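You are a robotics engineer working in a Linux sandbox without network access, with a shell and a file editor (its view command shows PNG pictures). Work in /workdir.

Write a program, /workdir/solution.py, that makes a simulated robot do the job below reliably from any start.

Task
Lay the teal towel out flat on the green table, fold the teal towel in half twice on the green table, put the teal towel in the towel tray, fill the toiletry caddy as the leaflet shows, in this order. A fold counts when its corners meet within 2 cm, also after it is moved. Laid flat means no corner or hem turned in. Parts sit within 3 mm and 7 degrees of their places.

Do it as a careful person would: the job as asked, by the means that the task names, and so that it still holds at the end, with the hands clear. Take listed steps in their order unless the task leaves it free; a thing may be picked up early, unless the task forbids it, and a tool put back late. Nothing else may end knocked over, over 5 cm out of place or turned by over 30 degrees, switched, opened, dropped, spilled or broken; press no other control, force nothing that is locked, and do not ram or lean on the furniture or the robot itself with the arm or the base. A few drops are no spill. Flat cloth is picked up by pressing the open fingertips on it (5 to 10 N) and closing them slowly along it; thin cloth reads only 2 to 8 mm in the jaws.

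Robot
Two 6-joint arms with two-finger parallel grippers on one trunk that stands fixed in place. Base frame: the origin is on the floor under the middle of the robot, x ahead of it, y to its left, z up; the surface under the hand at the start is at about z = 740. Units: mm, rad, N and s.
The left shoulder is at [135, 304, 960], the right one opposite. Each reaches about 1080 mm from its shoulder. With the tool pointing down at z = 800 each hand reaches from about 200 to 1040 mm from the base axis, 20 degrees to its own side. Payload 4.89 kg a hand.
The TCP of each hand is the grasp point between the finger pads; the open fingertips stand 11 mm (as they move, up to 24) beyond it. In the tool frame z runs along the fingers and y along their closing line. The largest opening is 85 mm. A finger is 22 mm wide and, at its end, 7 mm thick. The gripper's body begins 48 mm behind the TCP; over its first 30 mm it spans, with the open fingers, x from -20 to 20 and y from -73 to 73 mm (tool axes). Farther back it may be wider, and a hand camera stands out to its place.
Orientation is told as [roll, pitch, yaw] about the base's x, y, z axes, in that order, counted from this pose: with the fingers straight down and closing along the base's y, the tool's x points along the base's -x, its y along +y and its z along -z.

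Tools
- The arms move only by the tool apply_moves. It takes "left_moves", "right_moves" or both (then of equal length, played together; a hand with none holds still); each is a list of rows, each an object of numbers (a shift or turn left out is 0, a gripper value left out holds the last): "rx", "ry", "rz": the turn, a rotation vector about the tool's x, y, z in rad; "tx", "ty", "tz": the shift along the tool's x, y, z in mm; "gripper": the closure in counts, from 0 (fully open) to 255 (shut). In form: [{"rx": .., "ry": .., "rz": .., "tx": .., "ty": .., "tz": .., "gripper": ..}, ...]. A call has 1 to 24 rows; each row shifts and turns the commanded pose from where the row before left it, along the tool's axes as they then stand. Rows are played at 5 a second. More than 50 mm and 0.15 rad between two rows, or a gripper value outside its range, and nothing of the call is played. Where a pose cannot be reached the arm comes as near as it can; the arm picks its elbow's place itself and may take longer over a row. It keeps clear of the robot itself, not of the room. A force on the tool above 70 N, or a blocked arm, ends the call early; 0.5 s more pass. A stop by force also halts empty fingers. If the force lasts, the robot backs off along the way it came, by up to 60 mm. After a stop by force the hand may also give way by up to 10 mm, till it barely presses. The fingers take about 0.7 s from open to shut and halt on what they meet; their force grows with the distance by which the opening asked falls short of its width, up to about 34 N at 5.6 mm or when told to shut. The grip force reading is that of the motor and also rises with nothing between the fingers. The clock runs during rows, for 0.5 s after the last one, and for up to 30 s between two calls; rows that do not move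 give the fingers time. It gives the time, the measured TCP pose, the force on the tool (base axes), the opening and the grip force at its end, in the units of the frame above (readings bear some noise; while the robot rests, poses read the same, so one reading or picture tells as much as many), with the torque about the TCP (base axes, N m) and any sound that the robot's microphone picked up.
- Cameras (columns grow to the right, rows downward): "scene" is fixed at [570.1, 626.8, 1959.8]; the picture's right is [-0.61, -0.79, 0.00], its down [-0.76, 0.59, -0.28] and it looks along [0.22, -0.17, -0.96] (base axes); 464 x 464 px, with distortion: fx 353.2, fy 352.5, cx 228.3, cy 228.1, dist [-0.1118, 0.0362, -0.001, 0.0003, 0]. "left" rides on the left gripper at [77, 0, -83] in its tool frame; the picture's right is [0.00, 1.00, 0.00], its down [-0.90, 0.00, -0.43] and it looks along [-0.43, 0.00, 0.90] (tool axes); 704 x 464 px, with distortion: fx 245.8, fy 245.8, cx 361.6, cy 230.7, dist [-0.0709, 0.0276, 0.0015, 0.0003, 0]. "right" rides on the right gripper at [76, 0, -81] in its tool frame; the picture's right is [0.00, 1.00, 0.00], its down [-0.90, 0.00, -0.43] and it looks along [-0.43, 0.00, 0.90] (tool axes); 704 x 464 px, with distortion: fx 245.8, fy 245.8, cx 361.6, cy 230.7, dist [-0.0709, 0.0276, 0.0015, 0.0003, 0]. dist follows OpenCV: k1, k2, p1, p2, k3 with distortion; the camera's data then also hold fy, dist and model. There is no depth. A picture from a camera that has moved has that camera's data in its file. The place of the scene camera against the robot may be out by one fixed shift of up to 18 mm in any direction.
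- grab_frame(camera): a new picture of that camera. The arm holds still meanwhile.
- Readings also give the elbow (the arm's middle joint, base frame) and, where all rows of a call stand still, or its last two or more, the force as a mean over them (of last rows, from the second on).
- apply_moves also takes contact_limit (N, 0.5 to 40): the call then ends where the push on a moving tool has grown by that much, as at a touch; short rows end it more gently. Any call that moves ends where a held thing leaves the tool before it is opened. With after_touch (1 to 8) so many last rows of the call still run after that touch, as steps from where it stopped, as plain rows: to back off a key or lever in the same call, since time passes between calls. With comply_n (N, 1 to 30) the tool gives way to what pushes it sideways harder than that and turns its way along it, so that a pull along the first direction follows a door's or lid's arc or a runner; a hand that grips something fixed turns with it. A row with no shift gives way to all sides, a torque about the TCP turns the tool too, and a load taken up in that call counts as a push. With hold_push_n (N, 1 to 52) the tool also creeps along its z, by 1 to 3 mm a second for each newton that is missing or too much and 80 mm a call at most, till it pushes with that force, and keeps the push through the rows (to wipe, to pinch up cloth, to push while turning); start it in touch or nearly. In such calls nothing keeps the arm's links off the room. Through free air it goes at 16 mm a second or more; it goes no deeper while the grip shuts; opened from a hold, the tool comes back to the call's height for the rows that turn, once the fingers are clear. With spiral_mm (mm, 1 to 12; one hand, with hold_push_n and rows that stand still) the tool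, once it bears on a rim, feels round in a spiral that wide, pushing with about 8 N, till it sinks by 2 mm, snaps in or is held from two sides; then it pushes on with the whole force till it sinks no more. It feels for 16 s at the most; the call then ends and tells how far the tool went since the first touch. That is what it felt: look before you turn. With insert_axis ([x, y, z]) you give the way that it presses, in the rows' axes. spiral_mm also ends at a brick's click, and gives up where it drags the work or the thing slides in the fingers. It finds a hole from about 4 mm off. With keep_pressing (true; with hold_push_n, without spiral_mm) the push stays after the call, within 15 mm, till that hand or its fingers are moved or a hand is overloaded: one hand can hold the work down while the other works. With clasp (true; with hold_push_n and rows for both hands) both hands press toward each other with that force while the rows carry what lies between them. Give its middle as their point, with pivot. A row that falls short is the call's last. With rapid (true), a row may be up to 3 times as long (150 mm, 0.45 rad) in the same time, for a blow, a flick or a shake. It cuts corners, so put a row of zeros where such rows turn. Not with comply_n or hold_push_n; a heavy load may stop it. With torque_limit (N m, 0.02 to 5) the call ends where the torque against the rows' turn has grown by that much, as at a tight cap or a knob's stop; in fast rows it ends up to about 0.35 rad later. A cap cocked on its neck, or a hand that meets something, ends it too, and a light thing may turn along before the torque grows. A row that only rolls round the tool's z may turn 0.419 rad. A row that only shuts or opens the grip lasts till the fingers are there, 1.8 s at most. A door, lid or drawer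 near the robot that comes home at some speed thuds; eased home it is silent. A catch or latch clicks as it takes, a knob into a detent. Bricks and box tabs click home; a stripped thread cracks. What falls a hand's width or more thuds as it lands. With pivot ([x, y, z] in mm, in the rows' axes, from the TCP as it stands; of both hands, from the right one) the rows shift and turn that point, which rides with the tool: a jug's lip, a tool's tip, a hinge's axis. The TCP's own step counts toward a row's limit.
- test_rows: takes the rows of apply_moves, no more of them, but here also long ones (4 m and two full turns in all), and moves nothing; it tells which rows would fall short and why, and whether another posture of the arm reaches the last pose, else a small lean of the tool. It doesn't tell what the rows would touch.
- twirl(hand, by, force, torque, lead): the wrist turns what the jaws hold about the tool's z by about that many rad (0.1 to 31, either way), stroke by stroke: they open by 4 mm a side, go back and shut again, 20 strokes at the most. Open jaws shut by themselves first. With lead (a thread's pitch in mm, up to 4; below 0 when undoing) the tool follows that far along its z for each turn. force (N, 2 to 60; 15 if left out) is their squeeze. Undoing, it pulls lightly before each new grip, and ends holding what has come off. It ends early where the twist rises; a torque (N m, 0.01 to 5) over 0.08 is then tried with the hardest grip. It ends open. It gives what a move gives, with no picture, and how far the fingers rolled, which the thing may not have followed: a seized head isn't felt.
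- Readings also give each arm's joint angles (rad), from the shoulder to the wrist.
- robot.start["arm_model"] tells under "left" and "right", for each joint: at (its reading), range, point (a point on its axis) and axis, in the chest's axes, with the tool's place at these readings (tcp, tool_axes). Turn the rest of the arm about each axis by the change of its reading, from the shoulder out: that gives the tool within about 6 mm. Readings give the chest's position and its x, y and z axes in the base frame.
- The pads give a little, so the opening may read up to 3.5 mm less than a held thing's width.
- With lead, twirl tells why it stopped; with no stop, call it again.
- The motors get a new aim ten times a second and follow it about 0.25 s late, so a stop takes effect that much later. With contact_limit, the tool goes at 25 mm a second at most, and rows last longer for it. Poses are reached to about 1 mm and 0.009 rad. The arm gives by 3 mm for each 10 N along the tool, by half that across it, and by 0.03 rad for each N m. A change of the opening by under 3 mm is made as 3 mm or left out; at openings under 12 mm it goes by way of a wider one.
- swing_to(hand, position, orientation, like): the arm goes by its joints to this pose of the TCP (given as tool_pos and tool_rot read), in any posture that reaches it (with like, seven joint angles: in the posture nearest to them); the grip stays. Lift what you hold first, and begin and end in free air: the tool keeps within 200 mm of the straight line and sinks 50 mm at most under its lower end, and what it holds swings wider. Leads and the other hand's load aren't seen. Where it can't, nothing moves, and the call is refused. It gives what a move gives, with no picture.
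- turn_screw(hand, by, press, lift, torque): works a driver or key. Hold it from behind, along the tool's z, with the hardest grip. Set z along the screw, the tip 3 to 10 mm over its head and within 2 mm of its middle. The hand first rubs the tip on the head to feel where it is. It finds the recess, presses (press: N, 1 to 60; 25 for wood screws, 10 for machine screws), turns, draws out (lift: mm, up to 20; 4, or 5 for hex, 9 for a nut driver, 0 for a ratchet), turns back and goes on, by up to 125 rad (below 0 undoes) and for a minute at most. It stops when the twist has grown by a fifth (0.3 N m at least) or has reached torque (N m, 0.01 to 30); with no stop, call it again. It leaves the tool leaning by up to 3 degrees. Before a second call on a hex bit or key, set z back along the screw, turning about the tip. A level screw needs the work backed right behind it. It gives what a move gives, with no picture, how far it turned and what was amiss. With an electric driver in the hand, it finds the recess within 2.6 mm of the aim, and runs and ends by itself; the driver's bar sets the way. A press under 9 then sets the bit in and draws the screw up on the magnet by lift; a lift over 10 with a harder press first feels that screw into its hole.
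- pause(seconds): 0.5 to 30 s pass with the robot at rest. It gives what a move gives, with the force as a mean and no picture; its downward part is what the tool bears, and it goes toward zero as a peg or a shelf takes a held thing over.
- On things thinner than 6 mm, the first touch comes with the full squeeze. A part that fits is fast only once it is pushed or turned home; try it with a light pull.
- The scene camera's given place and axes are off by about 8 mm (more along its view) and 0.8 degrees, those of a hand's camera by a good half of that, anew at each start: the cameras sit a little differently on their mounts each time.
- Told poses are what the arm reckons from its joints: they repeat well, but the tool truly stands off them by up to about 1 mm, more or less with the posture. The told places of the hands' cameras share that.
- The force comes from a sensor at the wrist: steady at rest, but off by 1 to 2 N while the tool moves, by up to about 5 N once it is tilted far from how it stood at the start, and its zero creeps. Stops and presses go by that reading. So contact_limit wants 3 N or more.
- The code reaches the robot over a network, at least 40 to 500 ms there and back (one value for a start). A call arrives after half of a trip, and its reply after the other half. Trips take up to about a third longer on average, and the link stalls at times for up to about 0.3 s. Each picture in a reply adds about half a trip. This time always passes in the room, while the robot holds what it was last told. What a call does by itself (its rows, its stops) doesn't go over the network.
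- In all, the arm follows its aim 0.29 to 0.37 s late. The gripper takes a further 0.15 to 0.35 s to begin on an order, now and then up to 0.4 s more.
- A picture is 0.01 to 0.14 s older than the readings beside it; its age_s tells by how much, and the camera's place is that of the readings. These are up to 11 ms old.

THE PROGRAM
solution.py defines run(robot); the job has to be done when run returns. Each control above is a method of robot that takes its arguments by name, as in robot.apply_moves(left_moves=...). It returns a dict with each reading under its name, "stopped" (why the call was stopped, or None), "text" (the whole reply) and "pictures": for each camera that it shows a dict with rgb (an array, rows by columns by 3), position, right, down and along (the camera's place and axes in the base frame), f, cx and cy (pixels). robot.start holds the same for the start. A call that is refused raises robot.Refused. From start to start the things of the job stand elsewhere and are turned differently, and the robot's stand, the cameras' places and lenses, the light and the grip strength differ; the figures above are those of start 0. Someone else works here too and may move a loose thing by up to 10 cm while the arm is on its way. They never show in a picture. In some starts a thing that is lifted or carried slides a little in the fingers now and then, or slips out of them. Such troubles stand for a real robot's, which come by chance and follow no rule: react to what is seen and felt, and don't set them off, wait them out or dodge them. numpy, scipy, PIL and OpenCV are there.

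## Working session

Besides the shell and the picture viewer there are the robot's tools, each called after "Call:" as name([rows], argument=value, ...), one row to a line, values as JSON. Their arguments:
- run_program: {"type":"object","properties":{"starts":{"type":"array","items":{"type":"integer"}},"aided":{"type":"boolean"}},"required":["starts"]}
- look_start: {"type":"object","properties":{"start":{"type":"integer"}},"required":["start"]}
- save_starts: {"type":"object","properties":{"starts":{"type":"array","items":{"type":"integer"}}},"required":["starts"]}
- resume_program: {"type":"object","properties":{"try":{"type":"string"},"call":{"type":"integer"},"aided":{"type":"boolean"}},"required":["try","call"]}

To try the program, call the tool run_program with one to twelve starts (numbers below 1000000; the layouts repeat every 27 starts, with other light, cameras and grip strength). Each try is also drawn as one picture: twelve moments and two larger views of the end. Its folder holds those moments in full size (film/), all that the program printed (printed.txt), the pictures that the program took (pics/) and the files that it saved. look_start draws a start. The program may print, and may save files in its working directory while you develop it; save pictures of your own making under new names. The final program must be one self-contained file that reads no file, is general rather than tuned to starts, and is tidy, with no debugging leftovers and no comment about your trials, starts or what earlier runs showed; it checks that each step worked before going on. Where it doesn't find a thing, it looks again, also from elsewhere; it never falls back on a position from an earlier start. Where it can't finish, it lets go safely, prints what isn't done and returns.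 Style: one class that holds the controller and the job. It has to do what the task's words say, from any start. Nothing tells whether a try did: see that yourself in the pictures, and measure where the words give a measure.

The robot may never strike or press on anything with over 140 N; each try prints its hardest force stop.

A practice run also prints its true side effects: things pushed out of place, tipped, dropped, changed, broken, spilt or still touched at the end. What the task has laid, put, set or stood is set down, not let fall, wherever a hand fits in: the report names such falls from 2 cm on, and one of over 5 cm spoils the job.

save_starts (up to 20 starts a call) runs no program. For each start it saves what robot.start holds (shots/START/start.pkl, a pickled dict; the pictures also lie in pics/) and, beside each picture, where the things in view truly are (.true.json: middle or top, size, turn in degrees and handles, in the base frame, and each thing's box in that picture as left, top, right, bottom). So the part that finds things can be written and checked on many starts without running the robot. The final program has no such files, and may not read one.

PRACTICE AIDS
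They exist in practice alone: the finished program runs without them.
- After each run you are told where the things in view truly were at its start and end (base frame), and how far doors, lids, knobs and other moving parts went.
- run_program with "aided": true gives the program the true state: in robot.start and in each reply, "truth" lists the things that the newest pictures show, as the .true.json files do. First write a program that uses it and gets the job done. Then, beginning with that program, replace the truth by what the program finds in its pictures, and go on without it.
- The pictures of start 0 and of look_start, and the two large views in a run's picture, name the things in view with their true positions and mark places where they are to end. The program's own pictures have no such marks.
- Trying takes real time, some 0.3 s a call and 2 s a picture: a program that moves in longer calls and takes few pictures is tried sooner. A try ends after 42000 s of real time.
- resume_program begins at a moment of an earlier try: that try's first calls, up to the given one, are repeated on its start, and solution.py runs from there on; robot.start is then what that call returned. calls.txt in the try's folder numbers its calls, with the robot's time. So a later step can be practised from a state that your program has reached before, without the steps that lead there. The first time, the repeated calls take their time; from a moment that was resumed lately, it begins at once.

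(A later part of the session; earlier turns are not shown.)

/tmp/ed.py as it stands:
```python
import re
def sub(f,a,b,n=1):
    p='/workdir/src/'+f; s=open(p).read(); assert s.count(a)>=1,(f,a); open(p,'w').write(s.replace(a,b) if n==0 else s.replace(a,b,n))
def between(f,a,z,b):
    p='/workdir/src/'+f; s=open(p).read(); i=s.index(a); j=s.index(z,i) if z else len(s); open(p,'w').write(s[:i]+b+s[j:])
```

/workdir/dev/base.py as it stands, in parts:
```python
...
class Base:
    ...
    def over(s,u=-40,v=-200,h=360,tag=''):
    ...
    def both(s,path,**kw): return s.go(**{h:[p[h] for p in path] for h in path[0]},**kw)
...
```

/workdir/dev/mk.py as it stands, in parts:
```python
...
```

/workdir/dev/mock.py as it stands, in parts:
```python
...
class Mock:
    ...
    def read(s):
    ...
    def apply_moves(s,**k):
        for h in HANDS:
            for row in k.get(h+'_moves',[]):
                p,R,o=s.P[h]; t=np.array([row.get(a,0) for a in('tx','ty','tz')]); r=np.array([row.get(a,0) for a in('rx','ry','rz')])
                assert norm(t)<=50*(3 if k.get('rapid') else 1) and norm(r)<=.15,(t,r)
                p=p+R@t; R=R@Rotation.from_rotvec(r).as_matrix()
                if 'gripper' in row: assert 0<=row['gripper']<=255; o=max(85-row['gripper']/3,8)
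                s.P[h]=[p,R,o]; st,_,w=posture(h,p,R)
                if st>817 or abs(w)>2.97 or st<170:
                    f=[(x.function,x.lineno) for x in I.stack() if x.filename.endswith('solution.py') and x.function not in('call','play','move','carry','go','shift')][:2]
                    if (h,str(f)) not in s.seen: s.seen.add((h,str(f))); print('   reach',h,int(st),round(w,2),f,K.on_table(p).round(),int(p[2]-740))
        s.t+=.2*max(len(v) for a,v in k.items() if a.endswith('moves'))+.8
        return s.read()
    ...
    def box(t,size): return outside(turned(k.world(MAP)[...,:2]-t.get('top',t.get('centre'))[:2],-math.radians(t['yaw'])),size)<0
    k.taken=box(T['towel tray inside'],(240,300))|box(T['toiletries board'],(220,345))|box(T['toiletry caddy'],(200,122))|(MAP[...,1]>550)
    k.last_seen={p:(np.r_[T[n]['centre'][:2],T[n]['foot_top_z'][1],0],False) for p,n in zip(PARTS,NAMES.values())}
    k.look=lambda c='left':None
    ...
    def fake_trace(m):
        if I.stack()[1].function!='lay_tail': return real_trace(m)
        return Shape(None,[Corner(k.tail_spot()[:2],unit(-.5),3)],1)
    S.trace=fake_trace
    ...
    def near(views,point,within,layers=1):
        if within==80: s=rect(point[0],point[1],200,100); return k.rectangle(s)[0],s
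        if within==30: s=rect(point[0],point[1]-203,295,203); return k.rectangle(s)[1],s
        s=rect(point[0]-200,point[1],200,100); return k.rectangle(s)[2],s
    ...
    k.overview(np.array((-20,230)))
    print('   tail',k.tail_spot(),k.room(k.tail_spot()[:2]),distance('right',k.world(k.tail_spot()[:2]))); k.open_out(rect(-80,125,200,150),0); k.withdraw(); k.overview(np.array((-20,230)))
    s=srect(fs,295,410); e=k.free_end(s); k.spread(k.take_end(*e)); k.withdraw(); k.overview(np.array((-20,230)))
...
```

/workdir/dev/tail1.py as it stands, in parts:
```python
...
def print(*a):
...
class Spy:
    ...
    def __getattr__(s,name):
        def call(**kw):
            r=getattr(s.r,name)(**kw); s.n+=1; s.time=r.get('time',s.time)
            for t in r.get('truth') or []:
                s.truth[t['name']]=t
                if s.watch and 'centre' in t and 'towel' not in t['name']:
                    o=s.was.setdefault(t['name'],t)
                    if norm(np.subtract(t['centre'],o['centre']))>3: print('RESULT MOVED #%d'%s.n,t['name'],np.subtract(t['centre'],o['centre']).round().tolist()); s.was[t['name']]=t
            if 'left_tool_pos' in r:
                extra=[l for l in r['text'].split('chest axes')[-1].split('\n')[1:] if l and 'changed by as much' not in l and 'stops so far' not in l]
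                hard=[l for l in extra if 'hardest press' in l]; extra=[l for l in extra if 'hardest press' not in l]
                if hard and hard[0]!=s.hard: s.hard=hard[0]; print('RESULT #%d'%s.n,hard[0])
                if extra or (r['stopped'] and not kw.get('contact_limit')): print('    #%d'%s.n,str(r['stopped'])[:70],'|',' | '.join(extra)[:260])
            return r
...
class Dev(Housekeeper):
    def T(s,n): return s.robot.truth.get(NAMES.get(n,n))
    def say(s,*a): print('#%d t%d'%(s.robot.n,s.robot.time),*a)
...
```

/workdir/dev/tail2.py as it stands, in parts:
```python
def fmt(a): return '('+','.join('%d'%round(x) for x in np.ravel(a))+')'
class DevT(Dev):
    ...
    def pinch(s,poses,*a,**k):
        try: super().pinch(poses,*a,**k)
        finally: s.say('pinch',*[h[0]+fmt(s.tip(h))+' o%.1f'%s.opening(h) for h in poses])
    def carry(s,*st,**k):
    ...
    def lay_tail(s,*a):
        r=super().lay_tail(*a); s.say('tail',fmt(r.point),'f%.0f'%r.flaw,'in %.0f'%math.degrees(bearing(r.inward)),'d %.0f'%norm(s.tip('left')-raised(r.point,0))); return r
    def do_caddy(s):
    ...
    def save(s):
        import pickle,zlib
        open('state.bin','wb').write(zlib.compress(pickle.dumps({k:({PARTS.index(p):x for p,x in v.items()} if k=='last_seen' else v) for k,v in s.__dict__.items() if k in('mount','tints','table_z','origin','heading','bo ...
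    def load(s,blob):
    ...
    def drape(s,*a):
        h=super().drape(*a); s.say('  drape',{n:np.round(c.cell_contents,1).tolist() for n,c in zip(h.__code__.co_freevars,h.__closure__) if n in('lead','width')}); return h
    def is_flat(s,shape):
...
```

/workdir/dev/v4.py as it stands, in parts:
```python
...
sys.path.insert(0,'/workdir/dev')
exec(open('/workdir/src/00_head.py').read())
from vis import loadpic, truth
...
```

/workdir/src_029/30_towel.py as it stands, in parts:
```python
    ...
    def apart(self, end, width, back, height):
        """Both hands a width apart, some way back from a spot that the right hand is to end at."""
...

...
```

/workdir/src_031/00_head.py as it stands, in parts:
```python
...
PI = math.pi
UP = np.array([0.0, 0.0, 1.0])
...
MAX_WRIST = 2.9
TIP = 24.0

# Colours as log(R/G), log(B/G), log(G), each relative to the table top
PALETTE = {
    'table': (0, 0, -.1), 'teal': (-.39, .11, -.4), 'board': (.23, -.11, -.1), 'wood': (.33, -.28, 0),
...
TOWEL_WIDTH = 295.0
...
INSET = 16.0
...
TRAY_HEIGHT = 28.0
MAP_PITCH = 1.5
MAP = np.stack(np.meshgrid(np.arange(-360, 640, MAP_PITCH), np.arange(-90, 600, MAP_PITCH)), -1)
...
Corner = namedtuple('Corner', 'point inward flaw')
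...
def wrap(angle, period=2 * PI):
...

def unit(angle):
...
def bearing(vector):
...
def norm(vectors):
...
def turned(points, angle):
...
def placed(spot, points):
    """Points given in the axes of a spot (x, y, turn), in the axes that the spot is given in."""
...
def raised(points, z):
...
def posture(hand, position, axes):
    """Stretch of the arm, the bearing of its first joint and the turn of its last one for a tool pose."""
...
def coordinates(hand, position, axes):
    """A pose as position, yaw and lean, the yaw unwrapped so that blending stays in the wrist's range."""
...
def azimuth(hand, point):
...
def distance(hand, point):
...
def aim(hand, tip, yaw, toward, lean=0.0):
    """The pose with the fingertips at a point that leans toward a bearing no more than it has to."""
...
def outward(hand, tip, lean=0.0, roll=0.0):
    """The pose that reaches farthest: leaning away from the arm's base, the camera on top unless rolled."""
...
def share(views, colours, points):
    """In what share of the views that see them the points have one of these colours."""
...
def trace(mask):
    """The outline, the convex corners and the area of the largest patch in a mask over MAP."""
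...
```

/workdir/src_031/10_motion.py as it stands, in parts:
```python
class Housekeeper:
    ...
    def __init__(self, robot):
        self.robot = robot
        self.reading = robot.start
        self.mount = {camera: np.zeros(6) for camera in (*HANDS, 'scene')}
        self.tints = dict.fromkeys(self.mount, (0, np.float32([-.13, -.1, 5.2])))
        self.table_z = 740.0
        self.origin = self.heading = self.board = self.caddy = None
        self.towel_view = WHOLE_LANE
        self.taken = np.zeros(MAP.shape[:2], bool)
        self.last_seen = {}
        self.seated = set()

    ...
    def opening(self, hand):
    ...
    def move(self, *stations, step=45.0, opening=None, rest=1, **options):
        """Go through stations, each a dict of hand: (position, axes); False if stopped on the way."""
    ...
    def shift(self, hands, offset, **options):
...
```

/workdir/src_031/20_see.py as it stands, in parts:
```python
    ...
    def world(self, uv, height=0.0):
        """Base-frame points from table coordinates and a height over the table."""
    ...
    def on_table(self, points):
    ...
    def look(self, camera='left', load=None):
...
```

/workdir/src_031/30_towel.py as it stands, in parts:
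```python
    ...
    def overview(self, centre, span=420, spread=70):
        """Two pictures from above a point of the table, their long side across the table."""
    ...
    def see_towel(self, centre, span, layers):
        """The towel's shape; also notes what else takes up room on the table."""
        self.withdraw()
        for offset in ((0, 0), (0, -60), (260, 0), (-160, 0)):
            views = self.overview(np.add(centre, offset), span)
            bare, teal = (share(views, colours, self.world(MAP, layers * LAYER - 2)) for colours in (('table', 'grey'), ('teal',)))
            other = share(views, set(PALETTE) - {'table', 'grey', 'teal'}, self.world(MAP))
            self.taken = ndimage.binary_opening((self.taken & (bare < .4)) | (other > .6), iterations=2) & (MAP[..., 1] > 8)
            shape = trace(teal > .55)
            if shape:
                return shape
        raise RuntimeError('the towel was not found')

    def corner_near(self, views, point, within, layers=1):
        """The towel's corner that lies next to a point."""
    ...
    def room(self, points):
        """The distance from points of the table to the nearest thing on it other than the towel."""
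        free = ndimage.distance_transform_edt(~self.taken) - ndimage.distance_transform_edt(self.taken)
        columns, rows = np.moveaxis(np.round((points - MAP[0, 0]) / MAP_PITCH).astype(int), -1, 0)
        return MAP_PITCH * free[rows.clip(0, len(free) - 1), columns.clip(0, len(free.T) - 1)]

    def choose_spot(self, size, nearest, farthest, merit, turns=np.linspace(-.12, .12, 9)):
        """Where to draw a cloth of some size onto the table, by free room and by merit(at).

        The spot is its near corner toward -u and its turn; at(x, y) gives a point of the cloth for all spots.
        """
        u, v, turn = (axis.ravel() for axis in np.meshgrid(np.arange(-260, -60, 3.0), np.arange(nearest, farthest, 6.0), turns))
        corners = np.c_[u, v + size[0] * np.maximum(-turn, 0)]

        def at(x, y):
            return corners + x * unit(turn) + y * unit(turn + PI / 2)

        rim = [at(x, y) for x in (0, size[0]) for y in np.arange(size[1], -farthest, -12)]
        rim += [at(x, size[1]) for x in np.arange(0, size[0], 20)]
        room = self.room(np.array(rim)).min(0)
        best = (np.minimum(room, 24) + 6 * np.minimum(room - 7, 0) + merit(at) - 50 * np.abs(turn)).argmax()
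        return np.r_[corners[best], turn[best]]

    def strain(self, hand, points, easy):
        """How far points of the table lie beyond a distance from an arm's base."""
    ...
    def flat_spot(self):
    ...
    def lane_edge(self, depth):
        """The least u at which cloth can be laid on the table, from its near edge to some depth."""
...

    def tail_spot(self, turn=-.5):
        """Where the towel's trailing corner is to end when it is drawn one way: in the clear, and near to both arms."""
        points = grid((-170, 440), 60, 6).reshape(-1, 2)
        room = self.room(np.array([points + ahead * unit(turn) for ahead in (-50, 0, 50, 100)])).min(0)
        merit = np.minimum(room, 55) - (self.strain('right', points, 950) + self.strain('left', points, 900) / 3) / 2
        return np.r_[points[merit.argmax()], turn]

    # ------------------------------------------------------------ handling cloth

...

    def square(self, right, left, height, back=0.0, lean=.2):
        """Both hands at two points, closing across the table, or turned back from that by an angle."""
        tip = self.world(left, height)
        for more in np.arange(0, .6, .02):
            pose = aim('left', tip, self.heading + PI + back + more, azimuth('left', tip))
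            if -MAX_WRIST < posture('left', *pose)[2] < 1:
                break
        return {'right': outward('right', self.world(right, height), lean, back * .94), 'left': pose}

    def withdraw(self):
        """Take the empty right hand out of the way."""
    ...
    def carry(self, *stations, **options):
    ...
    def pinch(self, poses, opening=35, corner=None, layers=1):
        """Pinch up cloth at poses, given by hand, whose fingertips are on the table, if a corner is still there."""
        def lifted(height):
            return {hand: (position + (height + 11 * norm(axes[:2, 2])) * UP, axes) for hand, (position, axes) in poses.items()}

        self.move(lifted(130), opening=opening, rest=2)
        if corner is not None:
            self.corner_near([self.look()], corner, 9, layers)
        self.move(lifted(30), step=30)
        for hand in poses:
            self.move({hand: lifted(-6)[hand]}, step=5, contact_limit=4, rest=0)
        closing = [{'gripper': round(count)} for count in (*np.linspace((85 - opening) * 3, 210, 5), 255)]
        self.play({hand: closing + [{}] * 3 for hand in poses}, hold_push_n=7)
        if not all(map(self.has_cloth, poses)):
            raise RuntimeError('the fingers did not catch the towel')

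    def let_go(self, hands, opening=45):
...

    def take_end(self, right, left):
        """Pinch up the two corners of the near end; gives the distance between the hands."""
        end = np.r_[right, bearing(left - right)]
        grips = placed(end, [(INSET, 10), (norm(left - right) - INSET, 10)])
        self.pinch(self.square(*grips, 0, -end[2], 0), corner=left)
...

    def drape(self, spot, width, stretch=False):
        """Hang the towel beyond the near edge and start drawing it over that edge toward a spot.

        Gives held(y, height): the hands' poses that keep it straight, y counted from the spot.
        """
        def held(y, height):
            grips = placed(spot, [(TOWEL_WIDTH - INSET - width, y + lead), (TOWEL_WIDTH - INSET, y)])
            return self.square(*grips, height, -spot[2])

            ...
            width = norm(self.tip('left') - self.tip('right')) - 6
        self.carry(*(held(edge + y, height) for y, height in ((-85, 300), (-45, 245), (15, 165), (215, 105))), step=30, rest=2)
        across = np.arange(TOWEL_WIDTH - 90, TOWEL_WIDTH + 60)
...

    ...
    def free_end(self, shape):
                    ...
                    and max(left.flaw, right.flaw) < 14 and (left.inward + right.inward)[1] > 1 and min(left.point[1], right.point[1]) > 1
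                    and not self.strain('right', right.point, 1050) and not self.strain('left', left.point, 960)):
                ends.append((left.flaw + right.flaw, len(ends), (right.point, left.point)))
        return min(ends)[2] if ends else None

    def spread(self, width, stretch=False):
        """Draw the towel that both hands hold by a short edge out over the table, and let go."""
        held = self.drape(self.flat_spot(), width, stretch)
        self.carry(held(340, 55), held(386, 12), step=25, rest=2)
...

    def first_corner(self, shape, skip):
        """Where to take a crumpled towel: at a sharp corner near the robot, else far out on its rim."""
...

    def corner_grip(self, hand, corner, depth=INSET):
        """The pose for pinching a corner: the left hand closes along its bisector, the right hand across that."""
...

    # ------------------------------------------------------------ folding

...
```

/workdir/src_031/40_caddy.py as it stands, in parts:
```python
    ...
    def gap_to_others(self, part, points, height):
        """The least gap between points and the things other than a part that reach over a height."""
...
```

View /tmp/m.png

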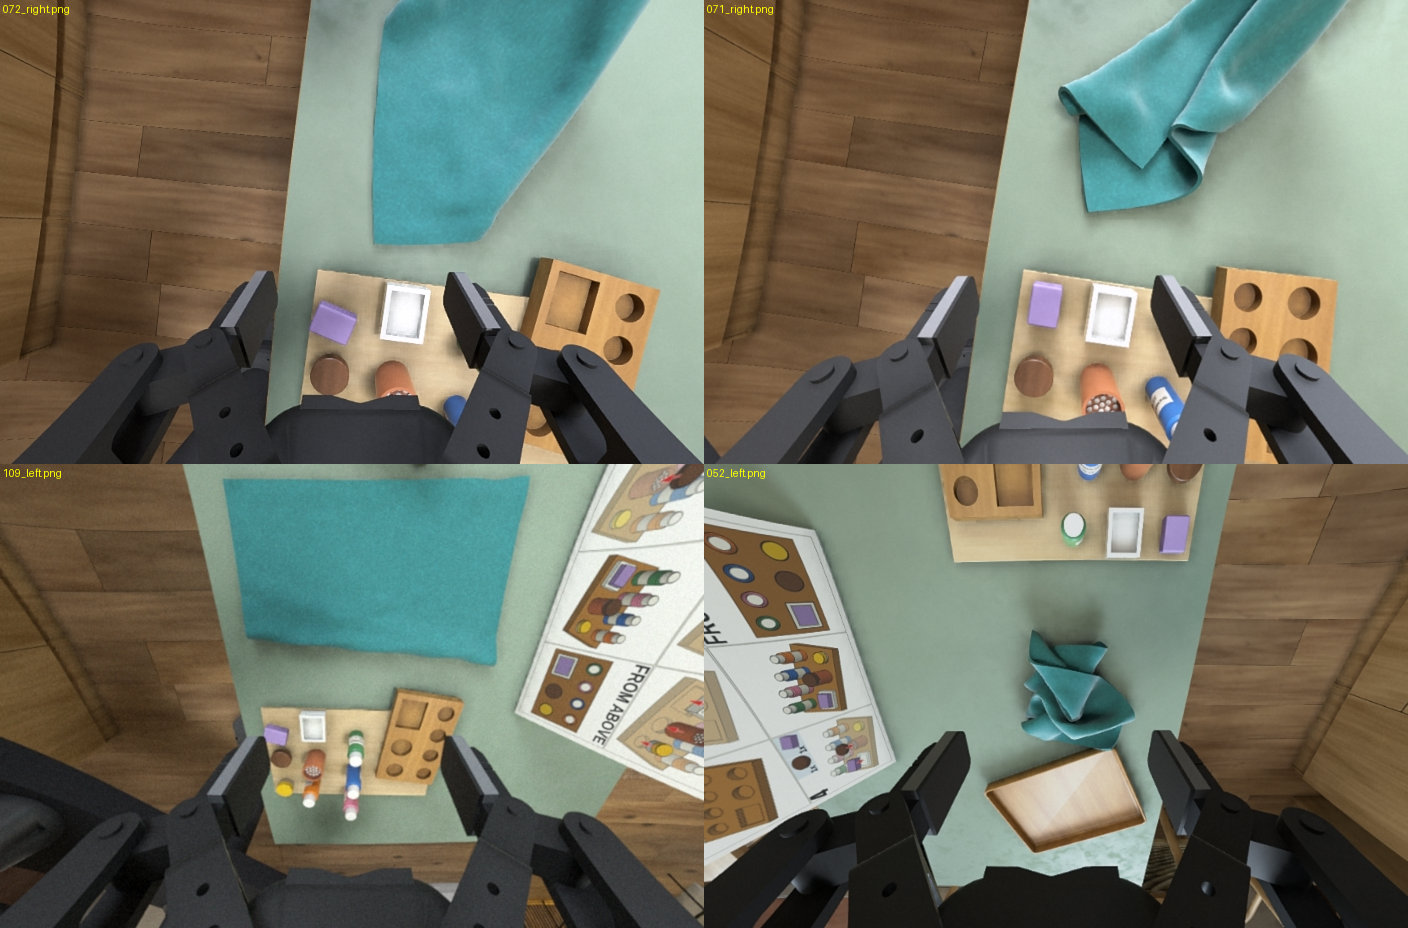

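```bash
cd /workdir; cat > /tmp/e3.py <<'EOF'
exec(open('/tmp/ed.py').read())
sub('00_head.py',"TIP = 24.0\n","""TIP = 24.0
HAND_HULL = np.array([(sign * x, side * y, z) for sign in (-1, 1) for side in (-1, 1) for x, y, z in (
    (11, 25, TIP), (11, 45, -15), (20, 0, -48), (20, 40, -48), (20, 73, -48), (42, 25, -78))] + [(95, -22, -70), (95, 22, -70), (60, 0, -70)])
""")
sub('10_motion.py' if 'self.taken = np.zeros' in open('/workdir/src/10_motion.py').read() else '00_head.py',"        self.taken = np.zeros(MAP.shape[:2], bool)\n","        self.clearance = np.full(MAP.shape[:2], 999.0)\n")
f='30_towel.py'
sub(f,"""            self.taken = ndimage.binary_opening((self.taken & (bare < .4)) | (other > .6), iterations=2) & (MAP[..., 1] > 8)
""","""            taken = ndimage.binary_opening(((self.clearance < 0) & (bare < .4)) | (other > .6), iterations=2) & (MAP[..., 1] > 8)
            self.clearance = MAP_PITCH * (ndimage.distance_transform_edt(~taken) - ndimage.distance_transform_edt(taken))
""")
between(f,"        free = ndimage.distance_transform_edt(~self.taken)","    def choose_spot",'''        cells = np.round((points - MAP[0, 0]) / MAP_PITCH).astype(int).clip(0, np.subtract(MAP.shape[1::-1], 1))
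        return self.clearance[cells[..., 1], cells[..., 0]]

    def fits(self, pose, margin=8):
        """Whether a hand at this pose keeps clear of the things on the table; the leaflet at the back is tall."""
        hull = pose[0] + HAND_HULL @ pose[1].T
        points = self.on_table(hull)
        exposed = (hull[:, 2] < self.table_z + TRAY_HEIGHT + margin) | (points[:, 1] > 490)
        return (self.room(points[exposed]).min() > margin
                and all(self.gap_to_others(None, point[None, :2], point[2] - margin) > margin for point in hull))

''')
between(f,"    def tail_spot","    # ------------------------------------------------------------ handling cloth","")
sub(f,'''    def square(self, right, left, height, back=0.0, lean=.2):
        """Both hands at two points, closing across the table, or turned back from that by an angle."""''','''    def square(self, right, left, height, back=0.0, lean=.2, roll=0.0):
        """Both hands at two points, closing across the table or turned back from that; the right one may be rolled on."""''')
sub(f,"lean, back * .94), 'left': pose}","lean, back * .94 + roll), 'left': pose}")
sub(f,"""            self.move({hand: lifted(-6)[hand]}, step=5, contact_limit=4, rest=0)
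""","""            self.move({hand: lifted(-6)[hand]}, step=5, contact_limit=4, rest=0)
            if self.tip(hand)[2] > 22:
                raise RuntimeError('the fingers met something other than the towel')
""")
between(f,"    def take_end","    def drape",'''    def end_grips(self, right, left, offset=0, height=0, lean=0.0):
        """The hands' poses for holding the two corners of the near end."""
        end = np.r_[right, bearing(left - right)]
        return self.square(*placed(end, [(INSET, 10), (norm(left - right) - INSET, 10)]) + (0, offset), height, -end[2], lean)

    def take_end(self, right, left):
        """Pinch up the two corners of the near end; gives the distance between the hands."""
        self.pinch(self.end_grips(right, left), corner=left)
        self.carry(self.end_grips(right, left, 25, 80, .2), self.end_grips(right, left, 10, 280, .2), step=35, rest=0)
        return norm(left - right) - 2 * INSET - 1

''')
sub(f,"def drape(self, spot, width, stretch=False):","def drape(self, spot, width, roll=0.0):")
sub(f,"""        Gives held(y, height): the hands' poses that keep it straight, y counted from the spot.
""","""        Without a width between the hands, it is found by drawing them apart. Gives held(y, height):
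        the hands' poses that keep the towel straight, y counted from the spot.
""")
between(f,"            return self.square(*grips, height, -spot[2])","        self.carry(*(held(edge + y",'''            return self.square(*grips, height, -spot[2], roll=roll)

        lead, edge = 0, -placed(spot, (TOWEL_WIDTH / 2, 0))[1]
        known, width = width, width or norm(self.tip('left') - self.tip('right'))
        self.carry(held(edge - 85, 425), step=30, rest=2)
        if not known:
            width = 285
            self.move({'right': held(edge - 85, 425)['right']}, step=5, contact_limit=3.5)
            width = norm(self.tip('left') - self.tip('right')) - 6
''')
sub(f,"""                    and not self.strain('right', right.point, 1050) and not self.strain('left', left.point, 960)):
""","""                    and not self.strain('right', right.point, 1050) and not self.strain('left', left.point, 960)
                    and all(self.fits(pose, 0) for pose in self.end_grips(right.point, left.point).values())):
""")
sub(f,"def spread(self, width, stretch=False):","def spread(self, width=None, roll=0.0):")
sub(f,"self.drape(self.flat_spot(), width, stretch)","self.drape(self.flat_spot(), width, roll)")
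between(f,"    def first_corner","    # ------------------------------------------------------------ folding",'''    def corner_grip(self, hand, corner, skew):
        """A pose with room for pinching a corner, closing at about a skew to its bisector; None if there is none.

        One finger has to stand on the cloth and the other beside it, and a hand that leans has to set down both.
        The right hand rather has its camera toward its base: from there its wrist can turn either way.
        """
        straight, options = azimuth(hand, self.world(corner.point)), []
        for turn in (np.arange(-PI, PI, PI / 24) if hand == 'left' else np.r_[-.45:.5:.15, PI + .1:PI + .5:.15]):
            askew = wrap(self.heading - straight - turn - PI / 2 - bearing(corner.inward), PI)
            depth, aside = (np.interp(abs(askew), (0, PI / 4, PI / 2), values) for values in ((INSET, 20, 29), (0, 4, 14)))
            point = corner.point + turned((depth, -math.copysign(aside, askew)), bearing(corner.inward))
            pose = aim(hand, self.world(point), straight + turn, straight + wrap(turn, PI))
            lean = norm(pose[1][:2, 2])
            if lean < .52 and abs(posture(hand, *pose)[2]) < MAX_WRIST and point[1] > 14:
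                options.append((abs(abs(askew) - skew) + 2 * lean + (hand == 'right' and turn > 1), turn, pose))
        return next((pose for *_, pose in sorted(options) if self.fits(pose)), None)

    def first_corner(self, shape, skip):
        """Where to take a crumpled towel: at a sharp corner near the robot, else far out on its rim."""
        centre = shape.line.mean(0)
        options = sorted((corner for corner in shape.corners if corner.flaw < 8), key=lambda corner: corner.flaw + corner.point[1] / 40)
        for point in sorted(shape.line[::30], key=lambda point: -norm(point - centre)):
            inward = unit(bearing(centre - point))
            options.append(Corner(point + 20 * inward, inward, None))
        usable = list(itertools.islice((corner for corner in options if self.corner_grip('left', corner, 0)), skip + 1))
        if not usable:
            raise RuntimeError('there is no room for taking the towel')
        return usable[skip % len(usable)]

    def lay_tail(self, inward):
        """Lift the towel by the left hand and draw it out along the table; gives the corner that trails and its distance.

        If that corner does not come to lie open, the towel is laid on its other face.
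        """
        spot = np.array([self.lane_edge(100) + 22, 90, .5])
        side = math.copysign(PI / 2, math.sin(coordinates('left', *self.pose('left'))[3] - self.heading + bearing(inward)))

        def held(ahead, height, aside=0):
            tip = self.world(placed(spot, (ahead, aside)), height)
            return {'left': aim('left', tip, self.heading - spot[2] + side, azimuth('left', tip))}

        self.shift(['left'], 110 * UP, step=30, rest=0)
        for side in (side, -side):
            self.carry(held(200, 380), held(130, 580), held(-20, 590), step=30, rest=5)
            self.carry(held(-20, 505), held(430, 170), held(385, 170, -110), step=22, rest=0)
            self.move({'right': outward('right', self.world(spot[:2] - (20, 0), 150), .45)}, opening=85, rest=2)
            shape = trace(share([self.look('right')], ['teal'], self.world(MAP, 3)) > .55)
            corner = shape and min(shape.corners, key=lambda corner: corner.point @ unit(spot[2]), default=None)
            if corner and corner.flaw < 10:
                return corner, norm(np.r_[placed(spot, (430, 0)) - corner.point, 170])
            self.withdraw()
        raise RuntimeError("the towel's lowest corner did not come to lie open")

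    def take_diagonal(self, corner, skew):
        """Get hold of two opposite corners; gives the distance between them.

        The lowest point of a hanging towel is a corner. It is laid on the table to be pinched up:
        by the right hand if it lies about a diagonal away from the left hand, else by the left hand, which starts over.
        """
        for _ in range(3):
            grip = self.corner_grip('left', corner, skew)
            if not grip:
                break
            self.pinch({'left': grip})
            corner, width = self.lay_tail(corner.inward)
            grip = width > 405 and self.corner_grip('right', corner, PI / 4)
            if grip:
                self.pinch({'right': grip})
                return width
            self.withdraw()
            self.carry({'left': outward('left', self.world((20, 300), 150))}, {'left': outward('left', self.world((20, 300), 40))}, step=25)
            self.let_go(['left'])
            skew = PI / 4
        raise RuntimeError('no diagonal of the towel was found')

    def open_out(self, shape, attempt):
        """Get hold of a diagonal and draw the two corners that hang below it onto the table; go on with one of them."""
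        width = self.take_diagonal(self.first_corner(shape, attempt // 2), attempt % 2 * PI / 4)
        roll = PI * (abs(posture('right', *self.pose('right'))[2]) < PI / 2)
        end = np.array([self.flat_spot()[0] + 35, 360, -.35])
        self.shift(['right'], 165 * UP, step=25, rest=0)
        for path, rest in ((((250, 380),), 6), (((250, 290), (200, 230), (70, 115), (0, 55)), 1)):
            self.carry(*({'right': outward('right', self.world(placed(end, (0, -back)), height), .2, roll),
                          'left': outward('left', self.world(placed(end, (width + 5, -back)), height))} for back, height in path),
                       step=25, rest=rest)
        self.let_go(['left'])
        self.take_flap(end[:2] + (55, -235), roll)

    def take_flap(self, expected, roll):
        """With the left hand, take the corner that shares a short edge with the right hand's; then spread the towel.

        The right hand may hold either hem of its corner. It ends turned halfway, so that neither is wrapped round it.
        """
        corner, _ = self.corner_near(self.overview(expected + (40, -20), 300, 40), expected, 100)
        turn = bearing(corner.inward) - PI / 4
        right, left = self.tip('right')[:2], corner.point + turned((10, INSET), turn)
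        grip = self.square(right, left, 0, PI / 2 - turn)['left']
        if not self.fits(grip, 3):
            raise RuntimeError('there is no room for taking the corner')
        self.pinch({'left': grip})
        width = min(norm(self.tip('left') - self.tip('right')), 225)

        def held(offset, height, back):
            return {'right': outward('right', self.world(right + offset, height), .3, roll * (.5 + back / PI)),
                    'left': self.square(right, right + offset + width * unit(-back), height, back)['left']}

        self.carry({'left': self.square(right, left, 70, PI / 2 - turn)['left'], 'right': self.pose('right')},
                   held((20, -10), 200, .42 * PI), held((25, -70), 380, .2 * PI), held((20, -220), 460, 0), step=30, rest=0)
        self.spread(roll=roll / 2)

''')
def s(f,a,b):
    t=open(f).read(); assert t.count(a)==1,(f,a,t.count(a)); open(f,'w').write(t.replace(a,b))
f='/workdir/dev/tail1.py'
s(f,"""if s.watch and 'centre' in t and 'towel' not in t['name']:
""","""if s.watch and t['name']!='teal towel' and ('centre' in t or 'top' in t):
                    t=dict(t,centre=t.get('centre',t.get('top')))
""")
f='/workdir/dev/tail2.py'
s(f,"s.say('tail',fmt(r.point),'f%.0f'%r.flaw,'in %.0f'%math.degrees(bearing(r.inward)),'d %.0f'%norm(s.tip('left')-raised(r.point,0))); return r","c=r[0]; s.say('tail',fmt(c.point),'f%.0f'%c.flaw,'in %.0f'%math.degrees(bearing(c.inward)),'d %.0f'%r[1]); return r")
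s(f,"'caddy','taken'","'caddy'")
s(f,"' o%.1f'%s.opening(h) for h in poses])","' o%.1f'%s.opening(h) for h in poses],'|',*['x%d l%.2f'%(wrap(math.degrees(s.heading-bearing(p[1][:,0])),360),norm(p[1][:2,2])) for p in poses.values()])")
s(f,"n in('lead','width')","n in('lead','width','roll')")
f='/workdir/dev/mock.py'
s(f,"k.taken=box(","taken=box(")
s(f,"    k.last_seen={","    k.clearance=MAP_PITCH*(ndimage.distance_transform_edt(~taken)-ndimage.distance_transform_edt(taken)); c=T['toiletry caddy']; k.caddy=np.r_[c['centre'][:2],769,math.radians(c['yaw'])]\n    k.last_seen={")
s(f,"(np.r_[T[n]['centre'][:2],T[n]['foot_top_z'][1],0],False)","(np.r_[T[n]['centre'][:2],T[n]['foot_top_z'][1],math.radians(T[n]['yaw'])],False)")
s(f,"Corner(k.tail_spot()[:2],unit(-.5),3)","Corner(np.array([k.lane_edge(100)+20,105.]),unit(.6),3)")
s(f,"print('   tail',k.tail_spot(),k.room(k.tail_spot()[:2]),distance('right',k.world(k.tail_spot()[:2]))); ","""print('   grips',''.join('-' if g is None else 'B' if abs(posture('right',*g)[2])<1.5 else 't' for g in [k.corner_grip('right',Corner(np.array([u,v]),unit(a),3),PI/4) for u,v,a in [(u,v,a) for u in(-195,-170,-145,-120) for v in (60,105,150) for a in(.2,.7)]])); """)
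s(f,"if within==80:","if within==100:")
s(f,"                if 'gripper' in row","                if k.get('contact_limit') and p[2]+24*R[2,2]<742 and abs(R[2,2])>.7: p=p+(0,0,742-p[2]-24*R[2,2])\n                if 'gripper' in row")
EOF
python3 /tmp/e3.py; grep -n "taken" src/*.py dev/tail*.py | cut -c1-110; python3 dev/mk.py 8 f 0:0; bash dev/build.sh r4; time python3 dev/mock.py 0 1 2 7 9 12 13 15 16 20 22 26 4 11 23 2>&1 | grep -v "stand_up"
```

```text
src/30_towel.py:35:            taken = ndimage.binary_opening(((self.clearance < 0) & (bare < .4)) | (other > 
src/30_towel.py:36:            self.clearance = MAP_PITCH * (ndimage.distance_transform_edt(~taken) - ndimage.
src/40_caddy.py:186:        What does not go in is stood on the table, and so is a part that can only be taken
{2059.0: 0}
0 flat [-197.   46.    0.] fold [-209.   14.    0.]
   grips BBBBBBtBBBBB-----t------
   lane -197.0 -197.0 room 24.0 12.0
   time 680
1 flat [-209.   46.    0.] fold [-212.   14.    0.]
   grips BBBBBBBBBBBBBBBBBBBBBBBB
   lane -197.0 -197.0 room 12.0 9.0
   time 686
2 flat [-197.   28.    0.] fold [-197.   14.    0.]
   grips BBBBBBBBBBBBBBBBBBBBBBBB
   lane -197.0 -197.0 room 24.0 24.0
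   time 673
7 flat [-200.   46.    0.] fold [-209.   14.    0.]
   grips BBBBBBtBBBBB-----t------
   lane -206.0 -203.0 room 24.0 20.0
   time 680
9 flat [-197.   46.    0.] fold [-197.   14.    0.]
   grips BBBBBBBBBBBBBBBBBBBBBBBB
   lane -197.0 -197.0 room 24.0 24.0
   time 672
12 flat [-167.   28.    0.] fold [-158.   14.    0.]
   grips BBBBBBBBBBBBBBBBBBBBBBBB
   lane -197.0 -164.0 room 9.0 50.0
   time 682
13 flat [-197.   46.    0.] fold [-209.   14.    0.]
   grips BBBBBBtBBBBB-----t------
   lane -197.0 -197.0 room 24.0 12.0
   time 682
15 flat [-176.   28.    0.] fold [-203.   14.    0.]
   grips BBBBBBBBBBBBBBBBBBBBBBBB
   lane -203.0 -203.0 room 10.0 24.0
   time 671
16 flat [-197.   28.    0.] fold [-155.   14.    0.]
   grips BBBBBBBBBBBBBBBBBBBBBBBB
   lane -197.0 -197.0 room 24.0 22.0
   time 673
20 flat [-200.   28.    0.] fold [-203.   14.    0.]
   grips BBBBBBBBBBBBBBBBBBBBBBBB
   lane -197.0 -197.0 room 21.0 20.0
   time 673
22 flat [-167.    81.4   -6.9] fold [-209.   14.    0.]
   grips BBBBBBtBBBBB-----t------
   lane -197.0 -173.0 room 21.0 12.0
   time 682
26 flat [-197.   46.    0.] fold [-209.   14.    0.]
   grips BtBBBBtBBBBB-----t------
   lane -197.0 -197.0 room 24.0 12.0
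   time 678
4 flat [-197.   46.    0.] fold [-209.   14.    0.]
   grips BBBBBBtBBBBB-----t------
   lane -197.0 -197.0 room 24.0 12.0
   time 679
11 flat [-194.   46.    0.] fold [-197.    14.     3.4]
   grips BBBBBBtBBBBB-----t------
   lane -194.0 -194.0 room 24.0 18.0
   time 679
23 flat [-197.   46.    0.] fold [-209.   14.    0.]
   grips BBBBBBtBBBBB-----t------
   lane -197.0 -197.0 room 24.0 12.0
   time 678
real	0m29.429s
user	0m29.353s
sys	0m0.231s
```

```bash
cd /workdir; cat > /tmp/e4.py <<'EOF'
exec(open('/tmp/ed.py').read())
f='30_towel.py'
sub(f,"held(430, 170), held(385, 170, -110)","held(420, 170), held(380, 170, -110)")
sub(f,"placed(spot, (430, 0)) - corner.point","placed(spot, (420, 0)) - corner.point")
sub(f,"lean < .52","lean < .56")
EOF
python3 /tmp/e4.py; python3 dev/mk.py 9 f 0:0 7:2 13:4 22:0 26:2 18:4 1:0 12:2 20:4 15:4 16:2 9:0; bash dev/build.sh r4; python3 dev/mock.py 0 2 | grep -v stand_up; rm -rf src_031; cp -r src src_032
```

```text
{2059.0: 0, 2081.0: 2, 2044.1: 4, 1961.3: 0, 2145.9: 2, 2121.0: 4, 2103.2: 0, 1995.2: 2, 1826.3: 4, 1973.3: 4, 2067.0: 2, 1858.9: 0}
0 flat [-197.   46.    0.] fold [-209.   14.    0.]
   grips BBBBBBtBBBBB---ttt------
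   lane -197.0 -197.0 room 24.0 12.0
   time 680
2 flat [-197.   28.    0.] fold [-197.   14.    0.]
   grips BBBBBBBBBBBBBBBBBBBBBBBB
   lane -197.0 -197.0 room 24.0 24.0
   time 672
```

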